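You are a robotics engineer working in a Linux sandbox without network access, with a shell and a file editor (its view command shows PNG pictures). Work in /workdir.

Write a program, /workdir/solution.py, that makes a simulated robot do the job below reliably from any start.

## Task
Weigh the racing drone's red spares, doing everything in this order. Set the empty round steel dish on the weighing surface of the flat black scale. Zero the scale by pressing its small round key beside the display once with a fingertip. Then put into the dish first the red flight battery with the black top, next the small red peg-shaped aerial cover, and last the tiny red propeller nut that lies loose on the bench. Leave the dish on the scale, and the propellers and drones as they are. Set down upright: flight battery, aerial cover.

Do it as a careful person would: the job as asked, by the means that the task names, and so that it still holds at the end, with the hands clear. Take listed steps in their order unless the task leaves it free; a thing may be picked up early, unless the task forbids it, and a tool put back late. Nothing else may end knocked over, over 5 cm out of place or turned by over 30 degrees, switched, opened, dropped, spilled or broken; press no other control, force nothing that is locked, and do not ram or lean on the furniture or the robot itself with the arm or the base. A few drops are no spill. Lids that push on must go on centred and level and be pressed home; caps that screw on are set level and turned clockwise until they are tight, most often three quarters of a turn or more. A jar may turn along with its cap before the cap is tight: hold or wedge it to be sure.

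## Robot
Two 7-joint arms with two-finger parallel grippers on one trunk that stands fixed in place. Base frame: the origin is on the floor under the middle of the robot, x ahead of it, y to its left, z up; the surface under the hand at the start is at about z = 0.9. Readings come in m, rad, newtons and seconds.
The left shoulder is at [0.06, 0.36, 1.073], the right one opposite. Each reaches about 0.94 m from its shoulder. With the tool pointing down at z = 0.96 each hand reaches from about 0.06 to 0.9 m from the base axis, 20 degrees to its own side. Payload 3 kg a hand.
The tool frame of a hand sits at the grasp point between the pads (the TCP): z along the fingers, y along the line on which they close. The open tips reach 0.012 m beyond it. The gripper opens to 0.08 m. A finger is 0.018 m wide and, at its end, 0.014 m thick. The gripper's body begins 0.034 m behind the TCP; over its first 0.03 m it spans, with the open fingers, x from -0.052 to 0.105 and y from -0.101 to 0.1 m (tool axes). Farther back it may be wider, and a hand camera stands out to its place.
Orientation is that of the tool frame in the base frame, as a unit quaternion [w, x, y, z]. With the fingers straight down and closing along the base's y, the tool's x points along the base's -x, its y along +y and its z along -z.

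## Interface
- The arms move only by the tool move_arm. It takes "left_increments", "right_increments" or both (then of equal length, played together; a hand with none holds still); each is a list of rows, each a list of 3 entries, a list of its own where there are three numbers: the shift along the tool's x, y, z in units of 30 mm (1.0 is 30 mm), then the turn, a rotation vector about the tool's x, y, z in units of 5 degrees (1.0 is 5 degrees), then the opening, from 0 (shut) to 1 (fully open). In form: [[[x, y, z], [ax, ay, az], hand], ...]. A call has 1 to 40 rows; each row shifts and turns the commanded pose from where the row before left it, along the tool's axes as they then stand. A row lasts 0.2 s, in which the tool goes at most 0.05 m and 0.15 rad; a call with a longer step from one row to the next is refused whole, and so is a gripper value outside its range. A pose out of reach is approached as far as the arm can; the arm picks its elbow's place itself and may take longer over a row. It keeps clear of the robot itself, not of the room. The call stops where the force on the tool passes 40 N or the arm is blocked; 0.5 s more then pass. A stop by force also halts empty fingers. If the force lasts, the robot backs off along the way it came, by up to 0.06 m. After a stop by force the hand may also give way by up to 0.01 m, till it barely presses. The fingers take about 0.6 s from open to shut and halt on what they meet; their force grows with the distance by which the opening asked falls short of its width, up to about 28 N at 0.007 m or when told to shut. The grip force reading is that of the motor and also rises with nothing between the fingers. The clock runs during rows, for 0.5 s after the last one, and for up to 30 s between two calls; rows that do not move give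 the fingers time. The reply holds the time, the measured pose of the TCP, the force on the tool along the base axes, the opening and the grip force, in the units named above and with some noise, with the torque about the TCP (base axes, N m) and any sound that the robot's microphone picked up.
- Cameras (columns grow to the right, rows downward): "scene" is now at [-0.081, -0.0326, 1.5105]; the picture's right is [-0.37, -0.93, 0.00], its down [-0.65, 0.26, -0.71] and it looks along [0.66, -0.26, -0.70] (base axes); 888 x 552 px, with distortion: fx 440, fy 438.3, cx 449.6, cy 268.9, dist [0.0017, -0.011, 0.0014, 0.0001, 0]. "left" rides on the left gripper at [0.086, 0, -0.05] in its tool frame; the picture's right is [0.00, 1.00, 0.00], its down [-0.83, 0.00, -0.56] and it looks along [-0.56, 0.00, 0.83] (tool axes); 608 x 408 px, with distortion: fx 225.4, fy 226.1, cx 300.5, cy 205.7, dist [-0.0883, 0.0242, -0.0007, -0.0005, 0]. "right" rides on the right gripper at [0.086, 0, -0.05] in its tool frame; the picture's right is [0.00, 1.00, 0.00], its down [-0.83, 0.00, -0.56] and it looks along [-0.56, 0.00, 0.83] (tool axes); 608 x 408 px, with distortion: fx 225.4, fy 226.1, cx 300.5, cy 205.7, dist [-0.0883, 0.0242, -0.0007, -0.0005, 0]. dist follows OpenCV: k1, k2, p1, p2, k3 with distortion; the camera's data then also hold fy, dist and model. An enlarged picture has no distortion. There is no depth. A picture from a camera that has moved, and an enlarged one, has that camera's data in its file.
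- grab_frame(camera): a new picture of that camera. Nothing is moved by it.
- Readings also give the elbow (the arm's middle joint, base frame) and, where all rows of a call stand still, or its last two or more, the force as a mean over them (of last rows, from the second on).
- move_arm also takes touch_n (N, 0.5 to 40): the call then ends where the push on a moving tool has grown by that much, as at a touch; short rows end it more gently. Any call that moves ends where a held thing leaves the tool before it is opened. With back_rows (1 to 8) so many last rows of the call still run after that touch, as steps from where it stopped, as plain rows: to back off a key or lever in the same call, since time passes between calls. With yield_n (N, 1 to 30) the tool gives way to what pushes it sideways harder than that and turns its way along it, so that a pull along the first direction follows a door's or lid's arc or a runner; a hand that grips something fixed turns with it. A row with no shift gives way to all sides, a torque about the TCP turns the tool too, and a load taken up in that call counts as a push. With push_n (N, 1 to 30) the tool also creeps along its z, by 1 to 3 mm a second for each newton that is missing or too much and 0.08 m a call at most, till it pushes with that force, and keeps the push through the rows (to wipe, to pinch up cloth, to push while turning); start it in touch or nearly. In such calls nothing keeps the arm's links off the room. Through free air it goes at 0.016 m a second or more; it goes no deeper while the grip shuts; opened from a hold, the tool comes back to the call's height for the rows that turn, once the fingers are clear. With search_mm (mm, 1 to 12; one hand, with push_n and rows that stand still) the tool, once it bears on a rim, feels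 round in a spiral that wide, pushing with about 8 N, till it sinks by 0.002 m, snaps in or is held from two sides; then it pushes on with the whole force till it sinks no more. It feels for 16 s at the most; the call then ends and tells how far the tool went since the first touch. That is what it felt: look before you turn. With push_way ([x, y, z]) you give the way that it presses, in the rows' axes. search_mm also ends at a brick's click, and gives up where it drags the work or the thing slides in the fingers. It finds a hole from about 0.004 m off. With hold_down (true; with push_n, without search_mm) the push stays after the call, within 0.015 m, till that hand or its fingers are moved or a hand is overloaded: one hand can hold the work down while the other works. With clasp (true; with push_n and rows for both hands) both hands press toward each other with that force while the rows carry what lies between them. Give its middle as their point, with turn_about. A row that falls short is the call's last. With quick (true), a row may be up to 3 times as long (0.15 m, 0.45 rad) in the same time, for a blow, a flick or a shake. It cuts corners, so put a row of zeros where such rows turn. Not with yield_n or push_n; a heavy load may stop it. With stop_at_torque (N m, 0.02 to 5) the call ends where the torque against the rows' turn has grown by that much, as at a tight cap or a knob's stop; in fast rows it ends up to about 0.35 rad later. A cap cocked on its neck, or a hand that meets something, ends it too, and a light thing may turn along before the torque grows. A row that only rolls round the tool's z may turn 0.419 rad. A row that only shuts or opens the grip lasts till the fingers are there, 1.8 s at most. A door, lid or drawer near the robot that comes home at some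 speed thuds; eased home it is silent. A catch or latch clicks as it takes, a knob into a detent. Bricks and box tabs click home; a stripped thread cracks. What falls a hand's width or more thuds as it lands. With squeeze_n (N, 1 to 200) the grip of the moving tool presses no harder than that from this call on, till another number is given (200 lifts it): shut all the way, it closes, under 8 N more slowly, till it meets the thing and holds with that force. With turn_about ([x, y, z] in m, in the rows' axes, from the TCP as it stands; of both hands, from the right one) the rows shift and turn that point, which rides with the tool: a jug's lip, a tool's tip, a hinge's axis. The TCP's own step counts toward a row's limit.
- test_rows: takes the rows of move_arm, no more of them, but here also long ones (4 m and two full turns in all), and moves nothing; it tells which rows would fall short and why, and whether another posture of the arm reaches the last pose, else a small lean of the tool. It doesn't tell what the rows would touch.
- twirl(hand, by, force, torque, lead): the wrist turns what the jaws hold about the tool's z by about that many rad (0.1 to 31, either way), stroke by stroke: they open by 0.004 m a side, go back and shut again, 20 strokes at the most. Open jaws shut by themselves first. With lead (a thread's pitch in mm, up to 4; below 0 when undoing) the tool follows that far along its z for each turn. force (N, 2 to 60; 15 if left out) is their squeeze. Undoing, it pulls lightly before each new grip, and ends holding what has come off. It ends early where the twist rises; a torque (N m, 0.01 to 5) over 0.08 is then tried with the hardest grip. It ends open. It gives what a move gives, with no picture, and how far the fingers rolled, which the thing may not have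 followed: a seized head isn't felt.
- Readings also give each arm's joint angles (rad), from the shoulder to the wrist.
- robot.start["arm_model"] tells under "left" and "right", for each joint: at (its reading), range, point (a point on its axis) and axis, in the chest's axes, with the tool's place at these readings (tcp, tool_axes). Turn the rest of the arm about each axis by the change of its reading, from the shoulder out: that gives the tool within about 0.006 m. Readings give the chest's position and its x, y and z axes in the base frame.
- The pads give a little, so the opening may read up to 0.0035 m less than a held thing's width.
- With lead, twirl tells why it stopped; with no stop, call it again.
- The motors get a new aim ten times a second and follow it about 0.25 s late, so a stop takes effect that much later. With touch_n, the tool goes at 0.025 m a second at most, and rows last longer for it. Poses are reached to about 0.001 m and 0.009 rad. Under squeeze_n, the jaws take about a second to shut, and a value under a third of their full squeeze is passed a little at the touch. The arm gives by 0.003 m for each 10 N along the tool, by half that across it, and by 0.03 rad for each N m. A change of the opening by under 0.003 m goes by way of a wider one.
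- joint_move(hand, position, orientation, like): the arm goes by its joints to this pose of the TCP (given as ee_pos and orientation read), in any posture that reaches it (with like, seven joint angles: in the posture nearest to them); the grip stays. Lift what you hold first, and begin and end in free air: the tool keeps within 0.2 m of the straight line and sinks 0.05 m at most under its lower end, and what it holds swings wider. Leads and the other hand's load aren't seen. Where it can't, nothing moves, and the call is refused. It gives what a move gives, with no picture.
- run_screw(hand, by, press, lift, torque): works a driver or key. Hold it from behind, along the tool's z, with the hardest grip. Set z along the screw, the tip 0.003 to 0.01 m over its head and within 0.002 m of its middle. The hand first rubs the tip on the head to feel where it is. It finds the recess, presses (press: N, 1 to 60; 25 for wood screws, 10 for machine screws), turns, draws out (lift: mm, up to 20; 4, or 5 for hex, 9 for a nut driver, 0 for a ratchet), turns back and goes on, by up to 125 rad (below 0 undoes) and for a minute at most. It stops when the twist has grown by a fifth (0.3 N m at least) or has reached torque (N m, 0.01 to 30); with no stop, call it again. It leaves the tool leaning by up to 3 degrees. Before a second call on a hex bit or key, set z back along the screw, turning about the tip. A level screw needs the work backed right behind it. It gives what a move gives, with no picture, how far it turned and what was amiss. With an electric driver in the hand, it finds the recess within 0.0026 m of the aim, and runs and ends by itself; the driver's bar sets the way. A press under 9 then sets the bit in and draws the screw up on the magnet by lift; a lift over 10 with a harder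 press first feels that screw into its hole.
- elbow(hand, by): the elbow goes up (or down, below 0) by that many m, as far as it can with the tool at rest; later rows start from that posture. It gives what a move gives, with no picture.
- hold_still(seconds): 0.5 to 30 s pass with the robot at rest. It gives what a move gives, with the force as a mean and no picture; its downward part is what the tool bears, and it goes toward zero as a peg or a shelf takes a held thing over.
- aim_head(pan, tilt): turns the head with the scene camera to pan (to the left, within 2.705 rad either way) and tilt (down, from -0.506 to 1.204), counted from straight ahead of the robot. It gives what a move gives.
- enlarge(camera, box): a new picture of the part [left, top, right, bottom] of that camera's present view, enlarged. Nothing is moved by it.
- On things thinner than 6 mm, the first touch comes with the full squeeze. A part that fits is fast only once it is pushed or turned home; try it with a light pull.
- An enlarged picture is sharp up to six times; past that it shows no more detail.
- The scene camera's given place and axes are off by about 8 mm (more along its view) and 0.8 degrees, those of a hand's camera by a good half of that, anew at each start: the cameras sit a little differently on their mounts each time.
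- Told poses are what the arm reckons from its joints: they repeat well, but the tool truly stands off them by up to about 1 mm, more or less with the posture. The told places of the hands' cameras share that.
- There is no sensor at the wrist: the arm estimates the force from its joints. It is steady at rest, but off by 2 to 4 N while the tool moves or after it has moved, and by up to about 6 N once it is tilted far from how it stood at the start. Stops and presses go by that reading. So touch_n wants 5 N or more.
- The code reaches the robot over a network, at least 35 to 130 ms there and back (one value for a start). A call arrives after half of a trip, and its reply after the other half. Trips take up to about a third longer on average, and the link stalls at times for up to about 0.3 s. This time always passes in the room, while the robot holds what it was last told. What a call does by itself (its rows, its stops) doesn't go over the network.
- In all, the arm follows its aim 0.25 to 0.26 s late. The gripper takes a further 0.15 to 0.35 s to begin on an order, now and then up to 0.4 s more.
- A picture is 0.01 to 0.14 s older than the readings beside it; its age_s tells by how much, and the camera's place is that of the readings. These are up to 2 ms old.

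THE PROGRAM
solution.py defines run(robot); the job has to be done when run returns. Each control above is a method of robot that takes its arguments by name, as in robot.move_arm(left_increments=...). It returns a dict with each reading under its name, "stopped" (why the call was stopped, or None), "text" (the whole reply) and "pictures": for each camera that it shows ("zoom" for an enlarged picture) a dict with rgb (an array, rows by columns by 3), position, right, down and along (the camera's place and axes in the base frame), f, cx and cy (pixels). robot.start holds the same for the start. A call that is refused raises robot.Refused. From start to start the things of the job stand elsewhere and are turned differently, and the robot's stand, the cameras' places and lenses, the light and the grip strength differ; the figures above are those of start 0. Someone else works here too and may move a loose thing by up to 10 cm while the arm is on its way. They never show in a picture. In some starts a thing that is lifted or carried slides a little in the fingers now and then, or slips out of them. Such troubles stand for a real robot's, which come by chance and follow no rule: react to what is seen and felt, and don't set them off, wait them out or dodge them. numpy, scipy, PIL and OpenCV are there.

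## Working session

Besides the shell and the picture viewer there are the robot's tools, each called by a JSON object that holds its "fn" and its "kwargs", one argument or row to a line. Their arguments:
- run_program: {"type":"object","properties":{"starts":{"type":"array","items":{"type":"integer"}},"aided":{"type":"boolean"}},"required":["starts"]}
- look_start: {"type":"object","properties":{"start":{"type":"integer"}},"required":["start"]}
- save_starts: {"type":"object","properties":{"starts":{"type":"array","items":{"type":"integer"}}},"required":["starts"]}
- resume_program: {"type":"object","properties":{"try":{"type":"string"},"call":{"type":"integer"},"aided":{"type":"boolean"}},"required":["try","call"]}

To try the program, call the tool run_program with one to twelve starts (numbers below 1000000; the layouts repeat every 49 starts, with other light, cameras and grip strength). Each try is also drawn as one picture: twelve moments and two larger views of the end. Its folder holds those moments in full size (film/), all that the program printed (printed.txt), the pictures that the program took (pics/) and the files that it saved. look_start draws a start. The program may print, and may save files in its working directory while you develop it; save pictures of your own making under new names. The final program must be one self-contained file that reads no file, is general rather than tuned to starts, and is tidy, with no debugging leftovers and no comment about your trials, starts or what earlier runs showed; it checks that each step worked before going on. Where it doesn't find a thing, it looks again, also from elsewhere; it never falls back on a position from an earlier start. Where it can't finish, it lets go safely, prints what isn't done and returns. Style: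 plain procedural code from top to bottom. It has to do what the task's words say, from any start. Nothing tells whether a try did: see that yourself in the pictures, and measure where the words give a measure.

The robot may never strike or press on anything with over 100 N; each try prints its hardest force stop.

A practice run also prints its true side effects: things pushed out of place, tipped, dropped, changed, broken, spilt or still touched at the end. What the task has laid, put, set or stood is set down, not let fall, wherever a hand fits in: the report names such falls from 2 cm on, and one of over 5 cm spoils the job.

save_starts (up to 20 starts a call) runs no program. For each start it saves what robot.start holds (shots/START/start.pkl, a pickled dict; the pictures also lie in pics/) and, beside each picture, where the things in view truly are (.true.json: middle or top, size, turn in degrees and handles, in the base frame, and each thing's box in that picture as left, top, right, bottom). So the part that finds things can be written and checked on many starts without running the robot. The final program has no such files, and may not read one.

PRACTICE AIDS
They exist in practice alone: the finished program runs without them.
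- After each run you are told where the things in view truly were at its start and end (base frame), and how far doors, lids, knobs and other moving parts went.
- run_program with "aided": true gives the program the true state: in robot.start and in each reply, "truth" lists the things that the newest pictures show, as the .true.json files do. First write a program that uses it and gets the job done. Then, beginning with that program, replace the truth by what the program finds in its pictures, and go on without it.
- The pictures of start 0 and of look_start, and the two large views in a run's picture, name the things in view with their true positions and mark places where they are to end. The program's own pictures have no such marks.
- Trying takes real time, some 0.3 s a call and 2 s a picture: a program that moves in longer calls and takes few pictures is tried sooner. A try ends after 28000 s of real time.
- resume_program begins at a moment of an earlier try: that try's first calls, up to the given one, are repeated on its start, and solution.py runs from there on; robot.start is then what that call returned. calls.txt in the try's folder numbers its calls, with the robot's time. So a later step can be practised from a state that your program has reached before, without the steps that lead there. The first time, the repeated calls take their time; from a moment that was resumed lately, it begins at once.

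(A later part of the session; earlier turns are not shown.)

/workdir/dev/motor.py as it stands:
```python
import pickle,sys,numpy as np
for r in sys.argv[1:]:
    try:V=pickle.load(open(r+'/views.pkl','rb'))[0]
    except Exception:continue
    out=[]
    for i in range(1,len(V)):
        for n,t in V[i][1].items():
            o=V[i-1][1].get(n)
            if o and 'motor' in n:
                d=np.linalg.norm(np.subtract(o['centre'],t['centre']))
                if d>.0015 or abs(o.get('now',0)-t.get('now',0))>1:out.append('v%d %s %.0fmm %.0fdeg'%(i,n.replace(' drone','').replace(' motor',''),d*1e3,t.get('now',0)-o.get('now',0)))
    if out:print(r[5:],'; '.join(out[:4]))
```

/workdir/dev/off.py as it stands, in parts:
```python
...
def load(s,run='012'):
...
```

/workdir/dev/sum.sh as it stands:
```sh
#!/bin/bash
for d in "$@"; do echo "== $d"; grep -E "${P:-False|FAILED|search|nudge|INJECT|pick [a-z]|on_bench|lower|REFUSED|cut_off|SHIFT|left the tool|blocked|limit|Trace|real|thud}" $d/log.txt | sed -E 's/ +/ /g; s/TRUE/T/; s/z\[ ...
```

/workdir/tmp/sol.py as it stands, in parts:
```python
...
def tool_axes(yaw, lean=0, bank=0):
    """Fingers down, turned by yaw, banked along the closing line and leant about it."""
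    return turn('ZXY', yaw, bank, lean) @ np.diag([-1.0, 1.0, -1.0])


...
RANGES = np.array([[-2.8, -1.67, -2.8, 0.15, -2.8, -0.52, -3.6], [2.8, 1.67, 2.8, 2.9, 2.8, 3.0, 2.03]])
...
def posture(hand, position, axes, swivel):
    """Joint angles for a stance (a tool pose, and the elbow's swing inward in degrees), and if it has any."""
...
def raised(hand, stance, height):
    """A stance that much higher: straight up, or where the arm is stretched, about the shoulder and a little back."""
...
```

{"fn": "run_program", "kwargs": {
  "starts": [15,18,20,22,26,28,29,31,32,34],
  "aided": true
}}

```text
start 15: the program ran to its end; ended at 277 s after 207 calls; force stops 1, the hardest at 40 N; side effects: none; picture: runs/037_start15/film.png
truly, at the start (base frame, m): steel parts dish middle [0.47, -0.22, 0.921], turned -90.0 degrees; kitchen scale pan top [0.432, 0.06, 0.918], turned 90.0 degrees; kitchen scale tare button middle [0.524, 0.109, 0.919], slid to -0.0 (shut 0.0, open 0.002); flight battery middle [0.616, -0.175, 0.939], turned -89.0 degrees; dish top [0.47, -0.22, 0.914], turned -90.0 degrees; aerial cover middle [0.927, 0.024, 0.914], turned -90.0 degrees; propeller nut middle [0.477, -0.076, 0.903], turned -90.0 degrees; propeller nut middle [0.521, 0.202, 1.072], turned -90.0 degrees; research drone rear right motor middle [0.521, 0.202, 1.054], turned to -0.0 degrees (shut 0.0, open 360.0); propeller nut middle [0.599, -0.325, 0.993], turned -90.0 degrees; large clockwise propeller middle [0.617, -0.333, 0.986], turned -22.0 degrees; survey drone front left motor middle [0.599, -0.325, 0.976], turned to 0.0 degrees (shut 0.0, open 360.0); propeller nut middle [0.389, -0.342, 0.993], turned -90.0 degrees; propeller nut middle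 [0.755, 0.302, 1.07], turned -90.0 degrees; large anticlockwise propeller middle [0.372, -0.353, 0.986], turned -150.0 degrees; second research drone front right motor middle [0.755, 0.302, 1.052], turned to -0.0 degrees (shut 0.0, open 360.0)
truly, at the end (base frame, m): steel parts dish middle [0.47, -0.22, 0.921], turned -90.0 degrees; kitchen scale pan top [0.432, 0.06, 0.918], turned 90.0 degrees; kitchen scale tare button middle [0.524, 0.109, 0.919], slid to -0.0 (shut 0.0, open 0.002); flight battery middle [0.616, -0.175, 0.939], turned -89.0 degrees; dish top [0.47, -0.22, 0.914], turned -90.0 degrees; aerial cover middle [0.943, 0.018, 0.914], turned -103.0 degrees; propeller nut middle [0.477, -0.076, 0.903], turned -90.0 degrees; propeller nut middle [0.482, 0.514, 1.072], turned -90.0 degrees; research drone front left motor middle [0.482, 0.514, 1.054], turned to -0.0 degrees (shut 0.0, open 360.0); usb plug middle [0.399, 0.454, 1.019], turned -122.0 degrees; propeller nut middle [0.351, 0.285, 1.072], turned -52.0 degrees; usb plug middle [0.377, 0.438, 1.017], turned -122.0 degrees; usb plug middle [0.363, 0.421, 1.016], turned -122.0 degrees; research drone front right motor middle [0.351, 0.285, 1.054], turned to 38.3 degrees (shut 0.0, open 360.0); usb cable middle [0.338, 0.397, 1.006]; usb cable middle [0.36, 0.461, 0.997]
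truly, parts that move: kitchen scale tare button slides from 0 (shut) to 2 (open) mm: -0 at the start, -0 to -0 on the way, -0 at the end; research drone rear right motor turns from 0 (shut) to 360 (open) degrees: -0 at the start, -0 to 13.2 on the way, 13.2 at the end; survey drone front left motor turns from 0 (shut) to 360 (open) degrees: 0 at the start, 0 to 0 on the way, 0 at the end; second research drone front right motor turns from 0 (shut) to 360 (open) degrees: -0 at the start, -0 to -0 on the way, 0 at the end; survey drone front right motor turns from 0 (shut) to 360 (open) degrees: 0 at the start, 0 to 0 on the way, 0 at the end; research drone front left motor turns from 0 (shut) to 360 (open) degrees: -0 at the start, -0 to -0 on the way, -0 at the end; research drone front right motor turns from 0 (shut) to 360 (open) degrees: -0 at the start, -0 to 38.3 on the way, 38.3 at the end; research drone rear left motor turns from 0 (shut) to 360 (open) degrees: -0 at the start, -0 to -0 on the way, -0 at the end
Stopped because the cover is out of reach. Not done: dish onto the scale, zeroing, battery into the dish, cover into the dish, nut into the dish.

start 18: the program ran to its end; ended at 375 s after 254 calls; force stops 0; side effects: none; picture: runs/037_start18/film.png
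truly, at the start (base frame, m): steel parts dish middle [0.42, -0.22, 0.921], turned -90.0 degrees; kitchen scale pan top [0.382, 0.06, 0.918], turned 90.0 degrees; kitchen scale tare button middle [0.474, 0.109, 0.919], slid to -0.0 (shut 0.0, open 0.002); flight battery middle [0.586, -0.264, 0.939], turned 143.0 degrees; dish top [0.42, -0.22, 0.914], turned -90.0 degrees; aerial cover middle [0.877, 0.024, 0.914], turned -90.0 degrees; propeller nut middle [0.427, -0.076, 0.903], turned -90.0 degrees; propeller nut middle [0.471, 0.202, 1.072], turned -90.0 degrees; research drone rear right motor middle [0.471, 0.202, 1.054], turned to -0.0 degrees (shut 0.0, open 360.0); propeller nut middle [0.339, -0.342, 0.993], turned -90.0 degrees; large anticlockwise propeller middle [0.322, -0.353, 0.986], turned -150.0 degrees; propeller nut middle [0.549, -0.325, 0.993], turned -90.0 degrees; large clockwise propeller middle [0.567, -0.333, 0.986], turned -22.0 degrees; survey drone front right motor middle [0.339, -0.342, 0.976], turned to 0.0 degrees (shut 0.0, open 360.0); survey drone front left motor middle [0.549, -0.325, 0.976], turned to 0.0 degrees (shut 0.0, open 360.0); survey drone middle [0.461, -0.478, 1.004], turned -90.0 degrees
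truly, at the end (base frame, m): steel parts dish middle [0.383, 0.061, 0.939], turned -68.0 degrees; kitchen scale pan top [0.382, 0.06, 0.918], turned 90.0 degrees; kitchen scale tare button middle [0.474, 0.109, 0.919], slid to -0.0 (shut 0.0, open 0.002); flight battery middle [0.353, 0.074, 0.971], turned -169.0 degrees; dish top [0.383, 0.061, 0.932], turned -68.0 degrees; aerial cover middle [0.416, 0.054, 0.946], turned 56.0 degrees; propeller nut middle [0.379, 0.023, 0.935], turned -100.0 degrees; propeller nut middle [0.43, 0.512, 1.072], turned -90.0 degrees; research drone front left motor middle [0.43, 0.512, 1.054], turned to -0.0 degrees (shut 0.0, open 360.0); usb plug middle [0.348, 0.452, 1.019], turned -122.0 degrees; research drone rear left motor middle [0.595, 0.422, 1.054], turned to -0.0 degrees (shut 0.0, open 360.0); usb plug middle [0.325, 0.436, 1.017], turned -122.0 degrees; propeller nut middle [0.3, 0.283, 1.072], turned -90.0 degrees; usb plug middle [0.312, 0.419, 1.016], turned -122.0 degrees; research drone middle [0.448, 0.357, 1.032], turned -90.0 degrees; research drone front right motor middle [0.3, 0.283, 1.054], turned to -0.0 degrees (shut 0.0, open 360.0)
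truly, parts that move: kitchen scale tare button slides from 0 (shut) to 2 (open) mm: -0 at the start, -0 to 1.5 on the way, -0 at the end; research drone rear right motor turns from 0 (shut) to 360 (open) degrees: -0 at the start, -0 to -0 on the way, -0 at the end; survey drone front right motor turns from 0 (shut) to 360 (open) degrees: 0 at the start, 0 to 0 on the way, 0 at the end; survey drone front left motor turns from 0 (shut) to 360 (open) degrees: 0 at the start, 0 to 0 on the way, 0 at the end; research drone front left motor turns from 0 (shut) to 360 (open) degrees: -0 at the start, -0 to -0 on the way, -0 at the end; research drone rear left motor turns from 0 (shut) to 360 (open) degrees: -0 at the start, -0 to -0 on the way, -0 at the end; research drone front right motor turns from 0 (shut) to 360 (open) degrees: -0 at the start, -0 to -0 on the way, -0 at the end; second research drone front right motor turns from 0 (shut) to 360 (open) degrees: -0 at the start, -0 to -0 on the way, -0 at the end

start 20: the program ran to its end; ended at 354 s after 239 calls; force stops 0; side effects: none; picture: runs/037_start20/film.png
truly, at the start (base frame, m): steel parts dish middle [0.42, -0.22, 0.921], turned -90.0 degrees; kitchen scale pan top [0.382, 0.06, 0.918], turned 90.0 degrees; kitchen scale tare button middle [0.474, 0.109, 0.919], slid to -0.0 (shut 0.0, open 0.002); flight battery middle [0.611, -0.212, 0.939], turned 4.0 degrees; dish top [0.42, -0.22, 0.914], turned -90.0 degrees; aerial cover middle [0.877, 0.024, 0.914], turned -90.0 degrees; propeller nut middle [0.427, -0.076, 0.903], turned -90.0 degrees; propeller nut middle [0.705, 0.302, 1.07], turned -90.0 degrees; second research drone front right motor middle [0.705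, 0.302, 1.052], turned to -0.0 degrees (shut 0.0, open 360.0); propeller nut middle [0.549, -0.325, 0.993], turned -90.0 degrees; large clockwise propeller middle [0.567, -0.333, 0.986], turned -22.0 degrees; survey drone front left motor middle [0.549, -0.325, 0.976], turned to 0.0 degrees (shut 0.0, open 360.0); propeller nut middle [0.471, 0.202, 1.072], turned -90.0 degrees; research drone rear right motor middle [0.471, 0.202, 1.054], turned to -0.0 degrees (shut 0.0, open 360.0); propeller nut middle [0.339, -0.342, 0.993], turned -90.0 degrees; large anticlockwise propeller middle [0.322, -0.353, 0.986], turned -150.0 degrees
truly, at the end (base frame, m): steel parts dish middle [0.384, 0.062, 0.939], turned -63.0 degrees; kitchen scale pan top [0.382, 0.06, 0.918], turned 90.0 degrees; kitchen scale tare button middle [0.474, 0.109, 0.919], slid to -0.0 (shut 0.0, open 0.002); flight battery middle [0.358, 0.085, 0.971], turned 43.0 degrees; dish top [0.384, 0.062, 0.932], turned -63.0 degrees; aerial cover middle [0.414, 0.043, 0.946], turned 51.0 degrees; propeller nut middle [0.381, 0.021, 0.935], turned -80.0 degrees; propeller nut middle [0.43, 0.512, 1.072], turned -90.0 degrees; research drone front left motor middle [0.43, 0.512, 1.054], turned to -0.0 degrees (shut 0.0, open 360.0); usb plug middle [0.348, 0.452, 1.019], turned -122.0 degrees; research drone rear left motor middle [0.595, 0.422, 1.054], turned to -0.0 degrees (shut 0.0, open 360.0); usb plug middle [0.325, 0.436, 1.017], turned -122.0 degrees; propeller nut middle [0.3, 0.283, 1.072], turned -90.0 degrees; usb plug middle [0.312, 0.419, 1.016], turned -122.0 degrees; research drone middle [0.448, 0.357, 1.032], turned -90.0 degrees; research drone front right motor middle [0.3, 0.283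, 1.054], turned to -0.0 degrees (shut 0.0, open 360.0)
truly, parts that move: kitchen scale tare button slides from 0 (shut) to 2 (open) mm: -0 at the start, -0 to 1.5 on the way, -0 at the end; second research drone front right motor turns from 0 (shut) to 360 (open) degrees: -0 at the start, -0 to -0 on the way, -0 at the end; survey drone front left motor turns from 0 (shut) to 360 (open) degrees: 0 at the start, 0 to 0 on the way, 0 at the end; research drone rear right motor turns from 0 (shut) to 360 (open) degrees: -0 at the start, -0 to -0 on the way, -0 at the end; survey drone front right motor turns from 0 (shut) to 360 (open) degrees: 0 at the start, 0 to 0 on the way, 0 at the end; research drone front left motor turns from 0 (shut) to 360 (open) degrees: -0 at the start, -0 to -0 on the way, -0 at the end; research drone rear left motor turns from 0 (shut) to 360 (open) degrees: -0 at the start, -0 to -0 on the way, -0 at the end; research drone front right motor turns from 0 (shut) to 360 (open) degrees: -0 at the start, -0 to -0 on the way, -0 at the end

start 22: the program ran to its end; ended at 388 s after 245 calls; force stops 0; side effects: none; picture: runs/037_start22/film.png
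truly, at the start (base frame, m): steel parts dish middle [0.42, -0.22, 0.921], turned -90.0 degrees; kitchen scale pan top [0.382, 0.06, 0.918], turned 90.0 degrees; kitchen scale tare button middle [0.474, 0.109, 0.919], slid to -0.0 (shut 0.0, open 0.002); flight battery middle [0.584, -0.185, 0.939], turned -25.0 degrees; dish top [0.42, -0.22, 0.914], turned -90.0 degrees; aerial cover middle [0.877, 0.024, 0.914], turned -90.0 degrees; propeller nut middle [0.427, -0.076, 0.903], turned -90.0 degrees; propeller nut middle [0.471, 0.202, 1.072], turned -90.0 degrees; research drone rear right motor middle [0.471, 0.202, 1.054], turned to -0.0 degrees (shut 0.0, open 360.0); propeller nut middle [0.705, 0.302, 1.07], turned -90.0 degrees; second research drone front right motor middle [0.705, 0.302, 1.052], turned to -0.0 degrees (shut 0.0, open 360.0); propeller nut middle [0.595, 0.422, 1.072], turned -90.0 degrees; propeller nut middle [0.339, -0.342, 0.993], turned -90.0 degrees; large anticlockwise propeller middle [0.322, -0.353, 0.986], turned -150.0 degrees; propeller nut middle [0.549, -0.325, 0.993], turned -90.0 degrees; research drone rear left motor middle [0.595, 0.422, 1.054], turned to -0.0 degrees (shut 0.0, open 360.0)
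truly, at the end (base frame, m): steel parts dish middle [0.386, 0.061, 0.939], turned -68.0 degrees; kitchen scale pan top [0.382, 0.06, 0.918], turned 90.0 degrees; kitchen scale tare button middle [0.474, 0.109, 0.919], slid to -0.0 (shut 0.0, open 0.002); flight battery middle [0.356, 0.08, 0.971], turned 9.0 degrees; dish top [0.386, 0.061, 0.932], turned -68.0 degrees; aerial cover middle [0.408, 0.036, 0.946], turned -72.0 degrees; propeller nut middle [0.418, 0.071, 0.935], turned -30.0 degrees; propeller nut middle [0.43, 0.512, 1.072], turned -90.0 degrees; research drone front left motor middle [0.43, 0.512, 1.054], turned to -0.0 degrees (shut 0.0, open 360.0); usb plug middle [0.348, 0.452, 1.019], turned -122.0 degrees; usb plug middle [0.325, 0.436, 1.017], turned -122.0 degrees; research drone rear left motor middle [0.595, 0.422, 1.054], turned to -0.0 degrees (shut 0.0, open 360.0); propeller nut middle [0.3, 0.283, 1.072], turned -90.0 degrees; usb plug middle [0.312, 0.419, 1.016], turned -122.0 degrees; research drone middle [0.448, 0.357, 1.032], turned -90.0 degrees; research drone front right motor middle [0.3, 0.283, 1.054], turned to -0.0 degrees (shut 0.0, open 360.0)
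truly, parts that move: kitchen scale tare button slides from 0 (shut) to 2 (open) mm: -0 at the start, -0 to 1.5 on the way, -0 at the end; research drone rear right motor turns from 0 (shut) to 360 (open) degrees: -0 at the start, -0 to -0 on the way, -0 at the end; second research drone front right motor turns from 0 (shut) to 360 (open) degrees: -0 at the start, -0 to -0 on the way, -0 at the end; research drone rear left motor turns from 0 (shut) to 360 (open) degrees: -0 at the start, -0 to -0 on the way, -0 at the end; research drone front left motor turns from 0 (shut) to 360 (open) degrees: -0 at the start, -0 to -0 on the way, -0 at the end; survey drone front right motor turns from 0 (shut) to 360 (open) degrees: 0 at the start, 0 to 0 on the way, 0 at the end; survey drone front left motor turns from 0 (shut) to 360 (open) degrees: 0 at the start, 0 to 0 on the way, 0 at the end; research drone front right motor turns from 0 (shut) to 360 (open) degrees: -0 at the start, -0 to -0 on the way, -0 at the end

start 26: the program ran to its end; ended at 459 s after 286 calls; force stops 0; side effects: none; picture: runs/037_start26/film.png
truly, at the start (base frame, m): steel parts dish middle [0.42, -0.22, 0.921], turned -90.0 degrees; kitchen scale pan top [0.382, 0.06, 0.918], turned 90.0 degrees; kitchen scale tare button middle [0.474, 0.109, 0.919], slid to -0.0 (shut 0.0, open 0.002); flight battery middle [0.577, -0.176, 0.939], turned 155.0 degrees; dish top [0.42, -0.22, 0.914], turned -90.0 degrees; aerial cover middle [0.877, 0.024, 0.914], turned -90.0 degrees; propeller nut middle [0.427, -0.076, 0.903], turned -90.0 degrees; propeller nut middle [0.471, 0.202, 1.072], turned -90.0 degrees; research drone rear right motor middle [0.471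, 0.202, 1.054], turned to -0.0 degrees (shut 0.0, open 360.0); propeller nut middle [0.549, -0.325, 0.993], turned -90.0 degrees; large clockwise propeller middle [0.567, -0.333, 0.986], turned -22.0 degrees; survey drone front left motor middle [0.549, -0.325, 0.976], turned to 0.0 degrees (shut 0.0, open 360.0); propeller nut middle [0.339, -0.342, 0.993], turned -90.0 degrees; propeller nut middle [0.705, 0.302, 1.07], turned -90.0 degrees; survey drone middle [0.461, -0.478, 1.004], turned -90.0 degrees; large anticlockwise propeller middle [0.322, -0.353, 0.986], turned -150.0 degrees
truly, at the end (base frame, m): steel parts dish middle [0.384, 0.063, 0.939], turned -63.0 degrees; kitchen scale pan top [0.382, 0.061, 0.918], turned 91.0 degrees; kitchen scale tare button middle [0.473, 0.11, 0.919], slid to -0.0 (shut 0.0, open 0.002); flight battery middle [0.354, 0.079, 0.971], turned 123.0 degrees; dish top [0.384, 0.063, 0.932], turned -63.0 degrees; aerial cover middle [0.412, 0.043, 0.946], turned 29.0 degrees; propeller nut middle [0.371, 0.024, 0.935], turned -108.0 degrees; propeller nut middle [0.43, 0.512, 1.072], turned -90.0 degrees; research drone front left motor middle [0.43, 0.512, 1.054], turned to -0.0 degrees (shut 0.0, open 360.0); usb plug middle [0.348, 0.452, 1.019], turned -122.0 degrees; usb plug middle [0.325, 0.436, 1.017], turned -122.0 degrees; research drone rear left motor middle [0.595, 0.422, 1.054], turned to -0.0 degrees (shut 0.0, open 360.0); propeller nut middle [0.3, 0.283, 1.072], turned -90.0 degrees; usb plug middle [0.312, 0.419, 1.016], turned -122.0 degrees; research drone middle [0.448, 0.357, 1.032], turned -90.0 degrees; research drone front right motor middle [0.3, 0.283, 1.054], turned to -0.0 degrees (shut 0.0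, open 360.0)
truly, parts that move: kitchen scale tare button slides from 0 (shut) to 2 (open) mm: -0 at the start, -0 to 1.5 on the way, -0 at the end; research drone rear right motor turns from 0 (shut) to 360 (open) degrees: -0 at the start, -0 to -0 on the way, -0 at the end; survey drone front left motor turns from 0 (shut) to 360 (open) degrees: 0 at the start, 0 to 0 on the way, 0 at the end; survey drone front right motor turns from 0 (shut) to 360 (open) degrees: 0 at the start, 0 to 0 on the way, 0 at the end; research drone rear left motor turns from 0 (shut) to 360 (open) degrees: -0 at the start, -0 to -0 on the way, -0 at the end; research drone front right motor turns from 0 (shut) to 360 (open) degrees: -0 at the start, -0 to -0 on the way, -0 at the end; research drone front left motor turns from 0 (shut) to 360 (open) degrees: -0 at the start, -0 to -0 on the way, -0 at the end; second research drone front right motor turns from 0 (shut) to 360 (open) degrees: -0 at the start, -0 to -0 on the way, -0 at the end
The battery slipped from the fingers.
The battery slipped from the fingers.

start 28: the program ran to its end; ended at 351 s after 240 calls; force stops 0; side effects: none; picture: runs/037_start28/film.png
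truly, at the start (base frame, m): steel parts dish middle [0.378, -0.19, 0.921], turned 83.0 degrees; kitchen scale pan top [0.382, 0.06, 0.918], turned 90.0 degrees; kitchen scale tare button middle [0.474, 0.109, 0.919], slid to -0.0 (shut 0.0, open 0.002); flight battery middle [0.604, -0.22, 0.939], turned 148.0 degrees; dish top [0.378, -0.19, 0.914], turned 83.0 degrees; aerial cover middle [0.877, 0.024, 0.914], turned -90.0 degrees; propeller nut middle [0.427, -0.076, 0.903], turned -90.0 degrees; propeller nut middle [0.471, 0.202, 1.072], turned -90.0 degrees; research drone rear right motor middle [0.471, 0.202, 1.054], turned to -0.0 degrees (shut 0.0, open 360.0); propeller nut middle [0.549, -0.325, 0.993], turned -90.0 degrees; large clockwise propeller middle [0.567, -0.333, 0.986], turned -22.0 degrees; survey drone front left motor middle [0.549, -0.325, 0.976], turned to 0.0 degrees (shut 0.0, open 360.0); survey drone middle [0.461, -0.478, 1.004], turned -90.0 degrees; propeller nut middle [0.339, -0.342, 0.993], turned -90.0 degrees; propeller nut middle [0.3, 0.283, 1.072], turned -90.0 degrees; large anticlockwise propeller middle [0.322, -0.353, 0.986], turned -150.0 degrees
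truly, at the end (base frame, m): steel parts dish middle [0.384, 0.061, 0.939], turned 102.0 degrees; kitchen scale pan top [0.382, 0.06, 0.918], turned 90.0 degrees; kitchen scale tare button middle [0.474, 0.109, 0.919], slid to -0.0 (shut 0.0, open 0.002); flight battery middle [0.361, 0.079, 0.971], turned -171.0 degrees; dish top [0.384, 0.061, 0.932], turned 102.0 degrees; aerial cover middle [0.422, 0.05, 0.946], turned 44.0 degrees; propeller nut middle [0.384, 0.023, 0.935], turned -83.0 degrees; propeller nut middle [0.43, 0.512, 1.072], turned -90.0 degrees; research drone front left motor middle [0.43, 0.512, 1.054], turned to -0.0 degrees (shut 0.0, open 360.0); usb plug middle [0.348, 0.452, 1.019], turned -122.0 degrees; research drone rear left motor middle [0.595, 0.422, 1.054], turned to -0.0 degrees (shut 0.0, open 360.0); usb plug middle [0.325, 0.436, 1.017], turned -122.0 degrees; propeller nut middle [0.3, 0.283, 1.072], turned -90.0 degrees; usb plug middle [0.312, 0.419, 1.016], turned -122.0 degrees; research drone middle [0.448, 0.357, 1.032], turned -90.0 degrees; research drone front right motor middle [0.3, 0.283, 1.054], turned to -0.0 degrees (shut 0.0, open 360.0)
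truly, parts that move: kitchen scale tare button slides from 0 (shut) to 2 (open) mm: -0 at the start, -0 to 1.6 on the way, -0 at the end; research drone rear right motor turns from 0 (shut) to 360 (open) degrees: -0 at the start, -0 to -0 on the way, -0 at the end; survey drone front left motor turns from 0 (shut) to 360 (open) degrees: 0 at the start, 0 to 0 on the way, 0 at the end; survey drone front right motor turns from 0 (shut) to 360 (open) degrees: 0 at the start, 0 to 0 on the way, 0 at the end; research drone rear left motor turns from 0 (shut) to 360 (open) degrees: -0 at the start, -0 to -0 on the way, -0 at the end; research drone front right motor turns from 0 (shut) to 360 (open) degrees: -0 at the start, -0 to -0 on the way, -0 at the end; research drone front left motor turns from 0 (shut) to 360 (open) degrees: -0 at the start, -0 to -0 on the way, -0 at the end; second research drone front right motor turns from 0 (shut) to 360 (open) degrees: -0 at the start, -0 to -0 on the way, -0 at the end

start 29: the program ran to its end; ended at 366 s after 223 calls; force stops 0; side effects: none; picture: runs/037_start29/film.png
truly, at the start (base frame, m): steel parts dish middle [0.37, -0.22, 0.921], turned -90.0 degrees; kitchen scale pan top [0.332, 0.06, 0.918], turned 90.0 degrees; kitchen scale tare button middle [0.424, 0.109, 0.919], slid to -0.0 (shut 0.0, open 0.002); flight battery middle [0.498, -0.233, 0.939], turned -1.0 degrees; dish top [0.37, -0.22, 0.914], turned -90.0 degrees; aerial cover middle [0.827, 0.024, 0.914], turned -90.0 degrees; propeller nut middle [0.382, -0.102, 0.903], turned 7.0 degrees; propeller nut middle [0.414, 0.199, 1.072], turned -92.0 degrees; research drone rear right motor middle [0.414, 0.199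, 1.054], turned to -0.0 degrees (shut 0.0, open 360.0); propeller nut middle [0.499, -0.325, 0.993], turned -90.0 degrees; large clockwise propeller middle [0.517, -0.333, 0.986], turned -22.0 degrees; survey drone front left motor middle [0.499, -0.325, 0.976], turned to 0.0 degrees (shut 0.0, open 360.0); propeller nut middle [0.655, 0.302, 1.07], turned -90.0 degrees; propeller nut middle [0.813, -0.208, 0.936], turned -90.0 degrees; sensor frame middle [0.715, -0.593, 0.953], turned -90.0 degrees; second research drone front right motor middle [0.655, 0.302, 1.052], turned to -0.0 degrees (shut 0.0, open 360.0)
truly, at the end (base frame, m): steel parts dish middle [0.331, 0.058, 0.939], turned -69.0 degrees; kitchen scale pan top [0.332, 0.06, 0.918], turned 90.0 degrees; kitchen scale tare button middle [0.424, 0.109, 0.919], slid to -0.0 (shut 0.0, open 0.002); flight battery middle [0.301, 0.073, 0.971], turned 40.0 degrees; dish top [0.331, 0.058, 0.932], turned -69.0 degrees; aerial cover middle [0.358, 0.075, 0.946], turned 130.0 degrees; propeller nut middle [0.339, 0.018, 0.935], turned 30.0 degrees; propeller nut middle [0.378, 0.505, 1.072], turned -88.0 degrees; research drone front left motor middle [0.378, 0.505, 1.054], turned to 0.0 degrees (shut 0.0, open 360.0); propeller nut middle [0.545, 0.42, 1.072], turned -88.0 degrees; research drone rear left motor middle [0.545, 0.42, 1.054], turned to 0.0 degrees (shut 0.0, open 360.0); usb plug middle [0.297, 0.442, 1.019], turned -120.0 degrees; research drone middle [0.401, 0.351, 1.032], turned -88.0 degrees; usb cable middle [0.315, 0.464, 1.004]; usb plug middle [0.276, 0.426, 1.017], turned -120.0 degrees; usb plug middle [0.263, 0.409, 1.016], turned -120.0 degrees
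truly, parts that move: kitchen scale tare button slides from 0 (shut) to 2 (open) mm: -0 at the start, -0 to 1.5 on the way, -0 at the end; research drone rear right motor turns from 0 (shut) to 360 (open) degrees: -0 at the start, -4 to -0 on the way, -4 at the end; survey drone front left motor turns from 0 (shut) to 360 (open) degrees: 0 at the start, 0 to 0 on the way, 0 at the end; second research drone front right motor turns from 0 (shut) to 360 (open) degrees: -0 at the start, -0 to -0 on the way, -0 at the end; research drone rear left motor turns from 0 (shut) to 360 (open) degrees: -0 at the start, -0 to -0 on the way, 0 at the end; far racing drone rear right motor turns from 0 (shut) to 360 (open) degrees: -0 at the start, -0 to -0 on the way, -0 at the end; research drone front left motor turns from 0 (shut) to 360 (open) degrees: 0 at the start, 0 to 0 on the way, 0 at the end; research drone front right motor turns from 0 (shut) to 360 (open) degrees: -0 at the start, -0 to -0 on the way, -0 at the end

start 31: the program ran to its end; ended at 464 s after 276 calls; force stops 0; side effects: none; picture: runs/037_start31/film.png
truly, at the start (base frame, m): steel parts dish middle [0.363, -0.205, 0.921], turned -180.0 degrees; kitchen scale pan top [0.332, 0.06, 0.918], turned 90.0 degrees; kitchen scale tare button middle [0.424, 0.109, 0.919], slid to -0.0 (shut 0.0, open 0.002); flight battery middle [0.506, -0.18, 0.939], turned -51.0 degrees; dish top [0.363, -0.205, 0.914], turned -180.0 degrees; aerial cover middle [0.827, 0.024, 0.914], turned -90.0 degrees; propeller nut middle [0.377, -0.076, 0.903], turned -90.0 degrees; propeller nut middle [0.416, 0.199, 1.072], turned -92.0 degrees; research drone rear right motor middle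 [0.416, 0.199, 1.054], turned to -0.0 degrees (shut 0.0, open 360.0); propeller nut middle [0.655, 0.302, 1.07], turned -90.0 degrees; second research drone front right motor middle [0.655, 0.302, 1.052], turned to -0.0 degrees (shut 0.0, open 360.0); propeller nut middle [0.499, -0.325, 0.993], turned -90.0 degrees; large clockwise propeller middle [0.517, -0.333, 0.986], turned -22.0 degrees; survey drone front left motor middle [0.499, -0.325, 0.976], turned to 0.0 degrees (shut 0.0, open 360.0); propeller nut middle [0.813, -0.208, 0.936], turned -90.0 degrees; sensor frame middle [0.715, -0.593, 0.953], turned -90.0 degrees
truly, at the end (base frame, m): steel parts dish middle [0.332, 0.063, 0.939], turned -154.0 degrees; kitchen scale pan top [0.332, 0.06, 0.918], turned 90.0 degrees; kitchen scale tare button middle [0.424, 0.109, 0.919], slid to -0.0 (shut 0.0, open 0.002); flight battery middle [0.303, 0.08, 0.971], turned -11.0 degrees; dish top [0.332, 0.063, 0.932], turned -154.0 degrees; aerial cover middle [0.363, 0.048, 0.946], turned 50.0 degrees; propeller nut middle [0.333, 0.034, 0.936], turned 172.0 degrees; propeller nut middle [0.383, 0.51, 1.072], turned -92.0 degrees; research drone front left motor middle [0.383, 0.51, 1.054], turned to 0.0 degrees (shut 0.0, open 360.0); propeller nut middle [0.545, 0.416, 1.072], turned -92.0 degrees; research drone rear left motor middle [0.545, 0.416, 1.054], turned to 0.0 degrees (shut 0.0, open 360.0); usb plug middle [0.299, 0.452, 1.019], turned -123.0 degrees; research drone middle [0.397, 0.354, 1.032], turned -92.0 degrees; usb cable middle [0.318, 0.473, 1.004]; usb plug middle [0.276, 0.436, 1.017], turned -123.0 degrees; propeller nut middle [0.247, 0.284, 1.072], turned -92.0 degrees
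truly, parts that move: kitchen scale tare button slides from 0 (shut) to 2 (open) mm: -0 at the start, -0 to 1.6 on the way, -0 at the end; research drone rear right motor turns from 0 (shut) to 360 (open) degrees: -0 at the start, -0 to -0 on the way, -0 at the end; second research drone front right motor turns from 0 (shut) to 360 (open) degrees: -0 at the start, -0 to -0 on the way, -0 at the end; survey drone front left motor turns from 0 (shut) to 360 (open) degrees: 0 at the start, 0 to 0 on the way, 0 at the end; research drone front left motor turns from 0 (shut) to 360 (open) degrees: 0 at the start, 0 to 0 on the way, 0 at the end; research drone rear left motor turns from 0 (shut) to 360 (open) degrees: 0 at the start, 0 to 0 on the way, 0 at the end; research drone front right motor turns from 0 (shut) to 360 (open) degrees: -0 at the start, -0 to -0 on the way, -0 at the end; far racing drone front left motor turns from 0 (shut) to 360 (open) degrees: -0 at the start, -0 to -0 on the way, -0 at the end
The nut slipped from the fingers.

start 32: the program ran to its end; ended at 367 s after 249 calls; force stops 0; side effects: none; picture: runs/037_start32/film.png
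truly, at the start (base frame, m): steel parts dish middle [0.42, -0.22, 0.921], turned -90.0 degrees; kitchen scale pan top [0.382, 0.06, 0.918], turned 90.0 degrees; kitchen scale tare button middle [0.474, 0.109, 0.919], slid to -0.0 (shut 0.0, open 0.002); flight battery middle [0.556, -0.21, 0.939], turned -43.0 degrees; dish top [0.42, -0.22, 0.914], turned -90.0 degrees; aerial cover middle [0.877, 0.024, 0.914], turned -90.0 degrees; propeller nut middle [0.427, -0.076, 0.903], turned -90.0 degrees; propeller nut middle [0.471, 0.202, 1.072], turned -90.0 degrees; research drone rear right motor middle [0.471, 0.202, 1.054], turned to -0.0 degrees (shut 0.0, open 360.0); propeller nut middle [0.549, -0.325, 0.993], turned -90.0 degrees; large clockwise propeller middle [0.567, -0.333, 0.986], turned -22.0 degrees; survey drone front left motor middle [0.549, -0.325, 0.976], turned to 0.0 degrees (shut 0.0, open 360.0); propeller nut middle [0.339, -0.342, 0.993], turned -90.0 degrees; large anticlockwise propeller middle [0.322, -0.353, 0.986], turned -150.0 degrees; survey drone front right motor middle [0.339, -0.342, 0.976], turned to 0.0 degrees (shut 0.0, open 360.0); propeller nut middle [0.705, 0.302, 1.07], turned -90.0 degrees
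truly, at the end (base frame, m): steel parts dish middle [0.386, 0.066, 0.939], turned -53.0 degrees; kitchen scale pan top [0.382, 0.06, 0.918], turned 90.0 degrees; kitchen scale tare button middle [0.474, 0.109, 0.919], slid to -0.0 (shut 0.0, open 0.002); flight battery middle [0.368, 0.094, 0.971], turned 0.0 degrees; dish top [0.386, 0.066, 0.932], turned -53.0 degrees; aerial cover middle [0.425, 0.06, 0.946], turned 45.0 degrees; propeller nut middle [0.388, 0.03, 0.935], turned -80.0 degrees; propeller nut middle [0.43, 0.512, 1.072], turned -90.0 degrees; research drone front left motor middle [0.43, 0.512, 1.054], turned to -0.0 degrees (shut 0.0, open 360.0); usb plug middle [0.348, 0.452, 1.019], turned -122.0 degrees; research drone rear left motor middle [0.595, 0.422, 1.054], turned to -0.0 degrees (shut 0.0, open 360.0); usb plug middle [0.325, 0.436, 1.017], turned -122.0 degrees; propeller nut middle [0.3, 0.283, 1.072], turned -90.0 degrees; usb plug middle [0.312, 0.419, 1.016], turned -122.0 degrees; research drone middle [0.448, 0.357, 1.032], turned -90.0 degrees; research drone front right motor middle [0.3, 0.283, 1.054], turned to -0.0 degrees (shut 0.0, open 360.0)
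truly, parts that move: kitchen scale tare button slides from 0 (shut) to 2 (open) mm: -0 at the start, -0 to 2 on the way, -0 at the end; research drone rear right motor turns from 0 (shut) to 360 (open) degrees: -0 at the start, -0 to -0 on the way, -0 at the end; survey drone front left motor turns from 0 (shut) to 360 (open) degrees: 0 at the start, 0 to 0 on the way, 0 at the end; survey drone front right motor turns from 0 (shut) to 360 (open) degrees: 0 at the start, 0 to 0 on the way, 0 at the end; research drone front left motor turns from 0 (shut) to 360 (open) degrees: -0 at the start, -0 to -0 on the way, -0 at the end; research drone rear left motor turns from 0 (shut) to 360 (open) degrees: -0 at the start, -0 to -0 on the way, -0 at the end; research drone front right motor turns from 0 (shut) to 360 (open) degrees: -0 at the start, -0 to -0 on the way, -0 at the end; second research drone front right motor turns from 0 (shut) to 360 (open) degrees: -0 at the start, -0 to -0 on the way, -0 at the end

start 34: the program ran to its end; ended at 335 s after 219 calls; force stops 0; side effects: none; picture: runs/037_start34/film.png
truly, at the start (base frame, m): steel parts dish middle [0.387, -0.263, 0.921], turned 88.0 degrees; kitchen scale pan top [0.332, 0.01, 0.918], turned 90.0 degrees; kitchen scale tare button middle [0.424, 0.059, 0.919], slid to -0.0 (shut 0.0, open 0.002); flight battery middle [0.504, -0.262, 0.939], turned -18.0 degrees; dish top [0.387, -0.263, 0.914], turned 88.0 degrees; aerial cover middle [0.827, -0.026, 0.914], turned -90.0 degrees; propeller nut middle [0.377, -0.126, 0.903], turned -90.0 degrees; propeller nut middle [0.655, 0.252, 1.07], turned -90.0 degrees; propeller nut middle [0.421, 0.152, 1.072], turned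 -90.0 degrees; second research drone front right motor middle [0.655, 0.252, 1.052], turned to -0.0 degrees (shut 0.0, open 360.0); research drone rear right motor middle [0.421, 0.152, 1.054], turned to -0.0 degrees (shut 0.0, open 360.0); propeller nut middle [0.499, -0.375, 0.993], turned -90.0 degrees; large clockwise propeller middle [0.517, -0.383, 0.986], turned -22.0 degrees; survey drone front left motor middle [0.499, -0.375, 0.976], turned to 0.0 degrees (shut 0.0, open 360.0); propeller nut middle [0.813, -0.258, 0.936], turned -90.0 degrees; propeller nut middle [0.637, -0.209, 0.936], turned -90.0 degrees
truly, at the end (base frame, m): steel parts dish middle [0.335, 0.015, 0.939], turned 130.0 degrees; kitchen scale pan top [0.332, 0.01, 0.918], turned 90.0 degrees; kitchen scale tare button middle [0.424, 0.059, 0.919], slid to -0.0 (shut 0.0, open 0.002); flight battery middle [0.31, 0.036, 0.971], turned 30.0 degrees; dish top [0.335, 0.015, 0.932], turned 130.0 degrees; aerial cover middle [0.37, 0.038, 0.946], turned 149.0 degrees; propeller nut middle [0.349, -0.018, 0.935], turned -91.0 degrees; propeller nut middle [0.38, 0.462, 1.072], turned -90.0 degrees; research drone front left motor middle [0.38, 0.462, 1.054], turned to -0.0 degrees (shut 0.0, open 360.0); propeller nut middle [0.545, 0.372, 1.072], turned -90.0 degrees; research drone rear left motor middle [0.545, 0.372, 1.054], turned to 0.0 degrees (shut 0.0, open 360.0); usb plug middle [0.298, 0.402, 1.019], turned -122.0 degrees; usb cable middle [0.316, 0.423, 1.004]; usb plug middle [0.275, 0.386, 1.017], turned -122.0 degrees; propeller nut middle [0.499, -0.375, 0.993], turned -90.0 degrees; research drone middle [0.398, 0.307, 1.032], turned -90.0 degrees
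truly, parts that move: kitchen scale tare button slides from 0 (shut) to 2 (open) mm: -0 at the start, -0 to 1.5 on the way, -0 at the end; second research drone front right motor turns from 0 (shut) to 360 (open) degrees: -0 at the start, -0 to -0 on the way, -0 at the end; research drone rear right motor turns from 0 (shut) to 360 (open) degrees: -0 at the start, -0 to -0 on the way, -0 at the end; survey drone front left motor turns from 0 (shut) to 360 (open) degrees: 0 at the start, 0 to 0 on the way, 0 at the end; far racing drone rear right motor turns from 0 (shut) to 360 (open) degrees: -0 at the start, -0 to -0 on the way, -0 at the end; far racing drone front right motor turns from 0 (shut) to 360 (open) degrees: -0 at the start, -0 to -0 on the way, -0 at the end; research drone rear left motor turns from 0 (shut) to 360 (open) degrees: 0 at the start, 0 to 0 on the way, 0 at the end; research drone front left motor turns from 0 (shut) to 360 (open) degrees: -0 at the start, -0 to -0 on the way, -0 at the end
```

```bash
cd /workdir; grep -vE 'travel -> ok|snap' runs/037_start15/log.txt | awk '($1>=95 && $1<=190)' | sed -E 's/ +/ /g; s/; the commanded.*//; s/z\[0. 0. 1.\] yaw 0//' | cut -c1-170 | tail -n +4 | head -42; python dev/motor.py runs/037_*
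```

```text
 99 accept -> cover True 0.79 [0.927 0.025 0.914]  TRUE [0.927, 0.024, 0.914] yaw -90.0 tilt 0 foot 0.9
 99 accept -> nut True 0.67 [ 0.478 -0.075 0.903]  TRUE [0.477, -0.076, 0.903] yaw -90.0 tilt 0 foot 0.9
 99 cut_off -> True [-1.22 -1.92]
 99 plan_transfer -> cover -1.22 of -1.22
 99 pick cover l [0.921, 0.0267, 0.9225] y162 l54 b11 s87 [77 8 7 36 26 43 5 6]
 99 route -> None z 1.34 [127 87 119 77 90 58 16 37] 
 130 #104 m l [0.4196, 0.4502, 1.3418] y-50 l-0 b-0 s0 sw-1 q4 1.86 gap 0.0384 F [-0.6, -0.2, 0.1] 
 132 #105 j l [0.506, 0.4531, 1.3247] y-65 l-17 b-1 s-5 sw-4 q4 1.76 gap 0.0384 F [0.0, -1.4, -0.1] 
 133 #106 j l [0.5921, 0.4593, 1.3033] y-75 l-30 b6 s-3 sw-3 q4 1.66 gap 0.0384 F [-0.3, -2.6, -1.0] 
 134 #107 j l [0.6728, 0.4684, 1.2816] y-80 l-35 b18 s3 sw3 q4 1.57 gap 0.0384 F [-1.2, -2.2, -1.6] 
 135 #108 j l [0.7461, 0.4722, 1.263] y-86 l-33 b32 s13 sw13 q4 1.47 gap 0.0384 F [-0.9, -1.1, -0.6] 
 136 #109 j l [0.809, 0.4609, 1.2579] y-98 l-20 b46 s25 sw23 q4 1.37 gap 0.0384 F [-1.5, -1.0, -0.6] 
 138 #110 j l [0.8598, 0.4198, 1.2704] y-128 l10 b55 s39 sw38 q4 1.27 gap 0.0384 F [-1.2, -0.5, 0.0] 
 139 #111 j l [0.8946, 0.3384, 1.2969] y-163 l46 b49 s54 sw53 q4 1.17 gap 0.0384 F [-1.4, -0.1, -0.8] 
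 140 #112 j l [0.9024, 0.2119, 1.324] y173 l69 b32 s70 sw70 q4 1.08 gap 0.0384 F [-2.9, -1.5, -1.7] 
 144 #113 j l [0.8726, 0.0455, 1.3341] y158 l80 b11 s87 sw-4 q4 1.08 gap 0.0384 F [-3.6, -1.7, -1.7] 
 148 #114 m l [0.9211, 0.0269, 1.0128] y161 l59 b11 s87 sw-4 q4 0.92 gap 0.0384 F [-2.2, -1.0, -1.9] stopped in row 17 (left hand): the arm was blocked (forearm on someth
 148 route -> None z 1.01 [ 94 37 41 53 92 107 68 60] 
 149 #115 m l [0.9215, 0.0271, 1.0139] y161 l59 b11 s87 sw-4 q4 0.92 gap 0.0384 F [-1.8, -2.5, -1.9] 
 150 #116 j l [0.9246, 0.0339, 1.0134] y163 l59 b11 s87 sw-2 q4 0.90 gap 0.0384 F [-0.2, -0.7, -0.7] stopped (left hand): the arm was blocked (forearm on something outsid
 150 route -> None z 1.01 [ 93 35 40 51 92 107 68 60] 
 153 #117 j l [0.947, 0.1793, 0.9655] y174 l47 b9 s87 sw47 q4 0.89 gap 0.0384 F [-3.0, 0.7, 0.7] stopped (left hand): the arm was blocked (forearm on something outside)
 153 travel -> FAILED l [0.9215, 0.0266, 1.0057] y161 l59 b11 s87
 153 pick -> False
 153 search cover
 153 route -> None z 1.17 [101 37 65 19 57 67 19 63] 
 154 #118 j l [0.949, 0.19, 0.9734] y175 l47 b9 s87 sw51 q4 0.90 gap 0.0384 F [-2.5, -0.1, 0.2] stopped (left hand): the arm was blocked (forearm on something outside)
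 154 route -> None z 1.18 [101 36 66 20 59 69 18 63] 
 156 #119 j l [0.9478, 0.1868, 0.9893] y175 l48 b9 s87 sw54 q4 0.92 gap 0.0384 F [-2.3, 1.0, -1.5] stopped (left hand): the arm was blocked (forearm on something outside)
 156 route -> None z 1.18 [103 40 68 22 62 70 20 66] 
 158 #120 j l [0.9508, 0.2122, 0.9998] y177 l48 b9 s88 sw70 q4 0.94 gap 0.0384 F [-1.8, -1.2, 1.1] stopped (left hand): the arm was blocked (forearm on something outside)
 158 travel -> FAILED l [0.8235, 0.068, 0.9997] y180 l35 b0 s0
 159 route -> None z 1.14 [95 29 52 6 48 59 28 64] 
 161 #123 j l [0.9508, 0.2193, 1.0207] y178 l49 b10 s88 sw80 q4 0.96 gap 0.0384 F [-2.3, 0.3, 0.1] stopped (left hand): the arm was blocked (forearm on something outside)
 161 route -> None z 1.15 [95 28 52 8 51 62 29 69] 
 162 #124 j l [0.9476, 0.2189, 1.064] y178 l52 b10 s88 sw75 q4 1.00 gap 0.0384 F [-1.6, 0.7, 0.2] 
 163 #125 j l [0.9424, 0.2193, 1.1077] y177 l55 b10 s88 sw70 q4 1.03 gap 0.0384 F [-4.3, 1.0, 0.0] 
 164 #126 j l [0.9349, 0.2225, 1.1501] y177 l58 b10 s88 sw63 q4 1.07 gap 0.0384 F [-2.0, -0.3, -1.5] 
 165 #127 j l [0.9322, 0.2453, 1.0764] y-179 l44 b11 s74 sw84 q4 1.07 gap 0.0384 F [-2.1, -3.3, 2.0] 
 166 #128 j l [0.9264, 0.247, 1.0603] y-178 l38 b8 s60 sw78 q4 1.03 gap 0.0384 F [0.3, -1.3, 3.6] stopped (left hand): the force on the tool passed its limit at 40 N (the
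 166 travel -> FAILED l [0.7964, 0.0749, 1.0194] y160 l15 b0 s0
 168 route -> None z 1.08 [107 48 69 26 66 68 36 78] 
037_start15 v38 research rear right 3mm 13deg; v38 research front right 2mm 26deg
037_start29 v46 research rear right 15mm -4deg; v46 research front right 17mm 0deg; v51 research rear left 5mm 0deg; v51 research front left 8mm 0deg
```

```bash
cd /workdir; cat > tmp/t.py <<'E'
import sys;sys.path.insert(0,'dev');a=sys.argv[1:];sys.argv=sys.argv[:1]
from m10 import *
for st in ((np.array([0.921, 0.0267, 0.9225]),tool_axes(162,54,11),87.),(np.array([0.9207, 0.0255, 0.9224]),tool_axes(172,52,8),84.)):
  for h in (0,.03,.082,.2,.41):print(h,*posture('left',*raised('left',st,h)))
print(RANGES)
s=pickle.load(open('shots/15/start.pkl','rb'));print([j['range'] for j in s['arm_model']['left']['joints']] if 'joints' in s['arm_model']['left'] else s['arm_model']['left'].keys())
E
python tmp/t.py; grep -vE 'travel -> ok|accept' runs/037_start29/log.txt | awk '/view 39 /{f=1} f{print} /view 46 /{exit}' | sed -E 's/ +/ /g; s/; the commanded.*//; s/ s0 / /; s/ gap [0-9.]+//' | grep -E 'route|snap|pick|#' | cut -c1-110 | tail -32 | grep -vE '#1(4[0-9])'
```

```text
0 [ 0.777  1.669 -1.478  0.653  2.073  0.569 -3.548] True
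0.03 [ 0.815  1.633 -1.488  0.717  2.103  0.583 -3.585] True
0.082 [ 0.867  1.575 -1.511  0.804  2.14   0.603 -3.635] False
0.2 [ 0.926  1.455 -1.573  0.896  2.173  0.623 -3.686] False
0.41 [ 0.953  1.256 -1.685  0.894  2.162  0.618 -3.69 ] False
0 [ 0.762  1.66  -1.43   0.605  1.657  0.509 -3.155] True
0.03 [ 0.804  1.623 -1.439  0.674  1.699  0.512 -3.205] True
0.082 [ 0.86   1.563 -1.46   0.763  1.752  0.518 -3.27 ] True
0.2 [ 0.922  1.441 -1.519  0.855  1.799  0.523 -3.336] True
0.41 [ 0.951  1.24  -1.627  0.854  1.783  0.515 -3.338] True
[[-2.8  -1.67 -2.8   0.15 -2.8  -0.52 -3.6 ]
 [ 2.8   1.67  2.8   2.9   2.8   3.    2.03]]
dict_keys(['at', 'range', 'point', 'axis', 'slides', 'tcp', 'tool_axes'])
 198 snap -> view 40 right
 198 pick battery r [0.4977, -0.2314, 0.9681] y92 l1 b0 [117 167 173 139 119 70 14 11]
 198 route -> None z 1.06 [115 163 193 165 123 72 36 63] 
 203 #133 m r [0.4975, -0.2322, 1.0624] y92 l0 b-0 sw-36 q4 2.35 F [2.0, 0.1, 0.7] 
 204 snap -> view 41 right
 207 #136 m r [0.4964, -0.2322, 1.0142] y91 l1 b-0 sw-33 q4 2.42 F [1.6, 0.4, 1.2] 
 208 snap -> view 42 right
 211 #139 m r [0.5006, -0.23, 0.9673] y92 l1 b0 sw-29 q4 2.45 F [0.6, 1.0, 1.5] 
 217 pick -> True
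 217 route -> battery z [0.99 0.99 0.99 0.99 1.04 1.04 1.04 1.04 1.03] [115 157 177 152 150 102 45 21] 14
 226 snap -> view 43 right
 226 snap -> view 44 scene
 232 #150 m r [0.299, 0.0759, 0.9996] y133 l1 b-0 sw-13 q4 2.33 F [1.8, 0.1, 1.7] 
 235 #151 m r [0.2988, 0.0757, 1.0797] y133 l1 b-0 sw-22 q4 2.21 F [2.0, 0.6, -0.7] 
 236 snap -> view 45 right
 236 pick cover r [0.8263, 0.023, 0.9257] y173 l22 b2 s1 [ 87 107 97 102 94 89 14 6]
 236 route -> None z 1.09 [ 96 136 118 120 122 86 41 38] 
 239 #154 m r [0.2985, 0.076, 1.0795] y133 l1 b-0 sw-22 q4 2.21 F [2.5, 0.5, -0.3] 
 243 #155 j r [0.4067, 0.1165, 1.0896] y141 l3 b-5 sw-0 q4 1.95 F [0.2, 1.3, 1.0] 
 245 #156 j r [0.5211, 0.1322, 1.0854] y149 l8 b-7 sw0 q4 1.68 F [0.5, 0.3, 0.2] 
 246 #157 j r [0.6343, 0.1211, 1.07] y158 l14 b-8 sw1 q4 1.41 F [0.7, 0.0, 0.6] 
 248 #158 j r [0.7388, 0.0846, 1.043] y166 l21 b-6 s1 sw1 q4 1.14 F [0.5, 0.9, 0.2] 
 249 #159 j r [0.8268, 0.0234, 1.0097] y173 l27 b-1 s1 sw2 q4 0.87 F [0.9, 0.9, 0.6] 
 250 #160 m r [0.8281, 0.0241, 1.0081] y173 l27 b-1 s1 sw2 q4 0.86 F [0.4, -0.1, 0.3] 
 251 snap -> view 46 right
```

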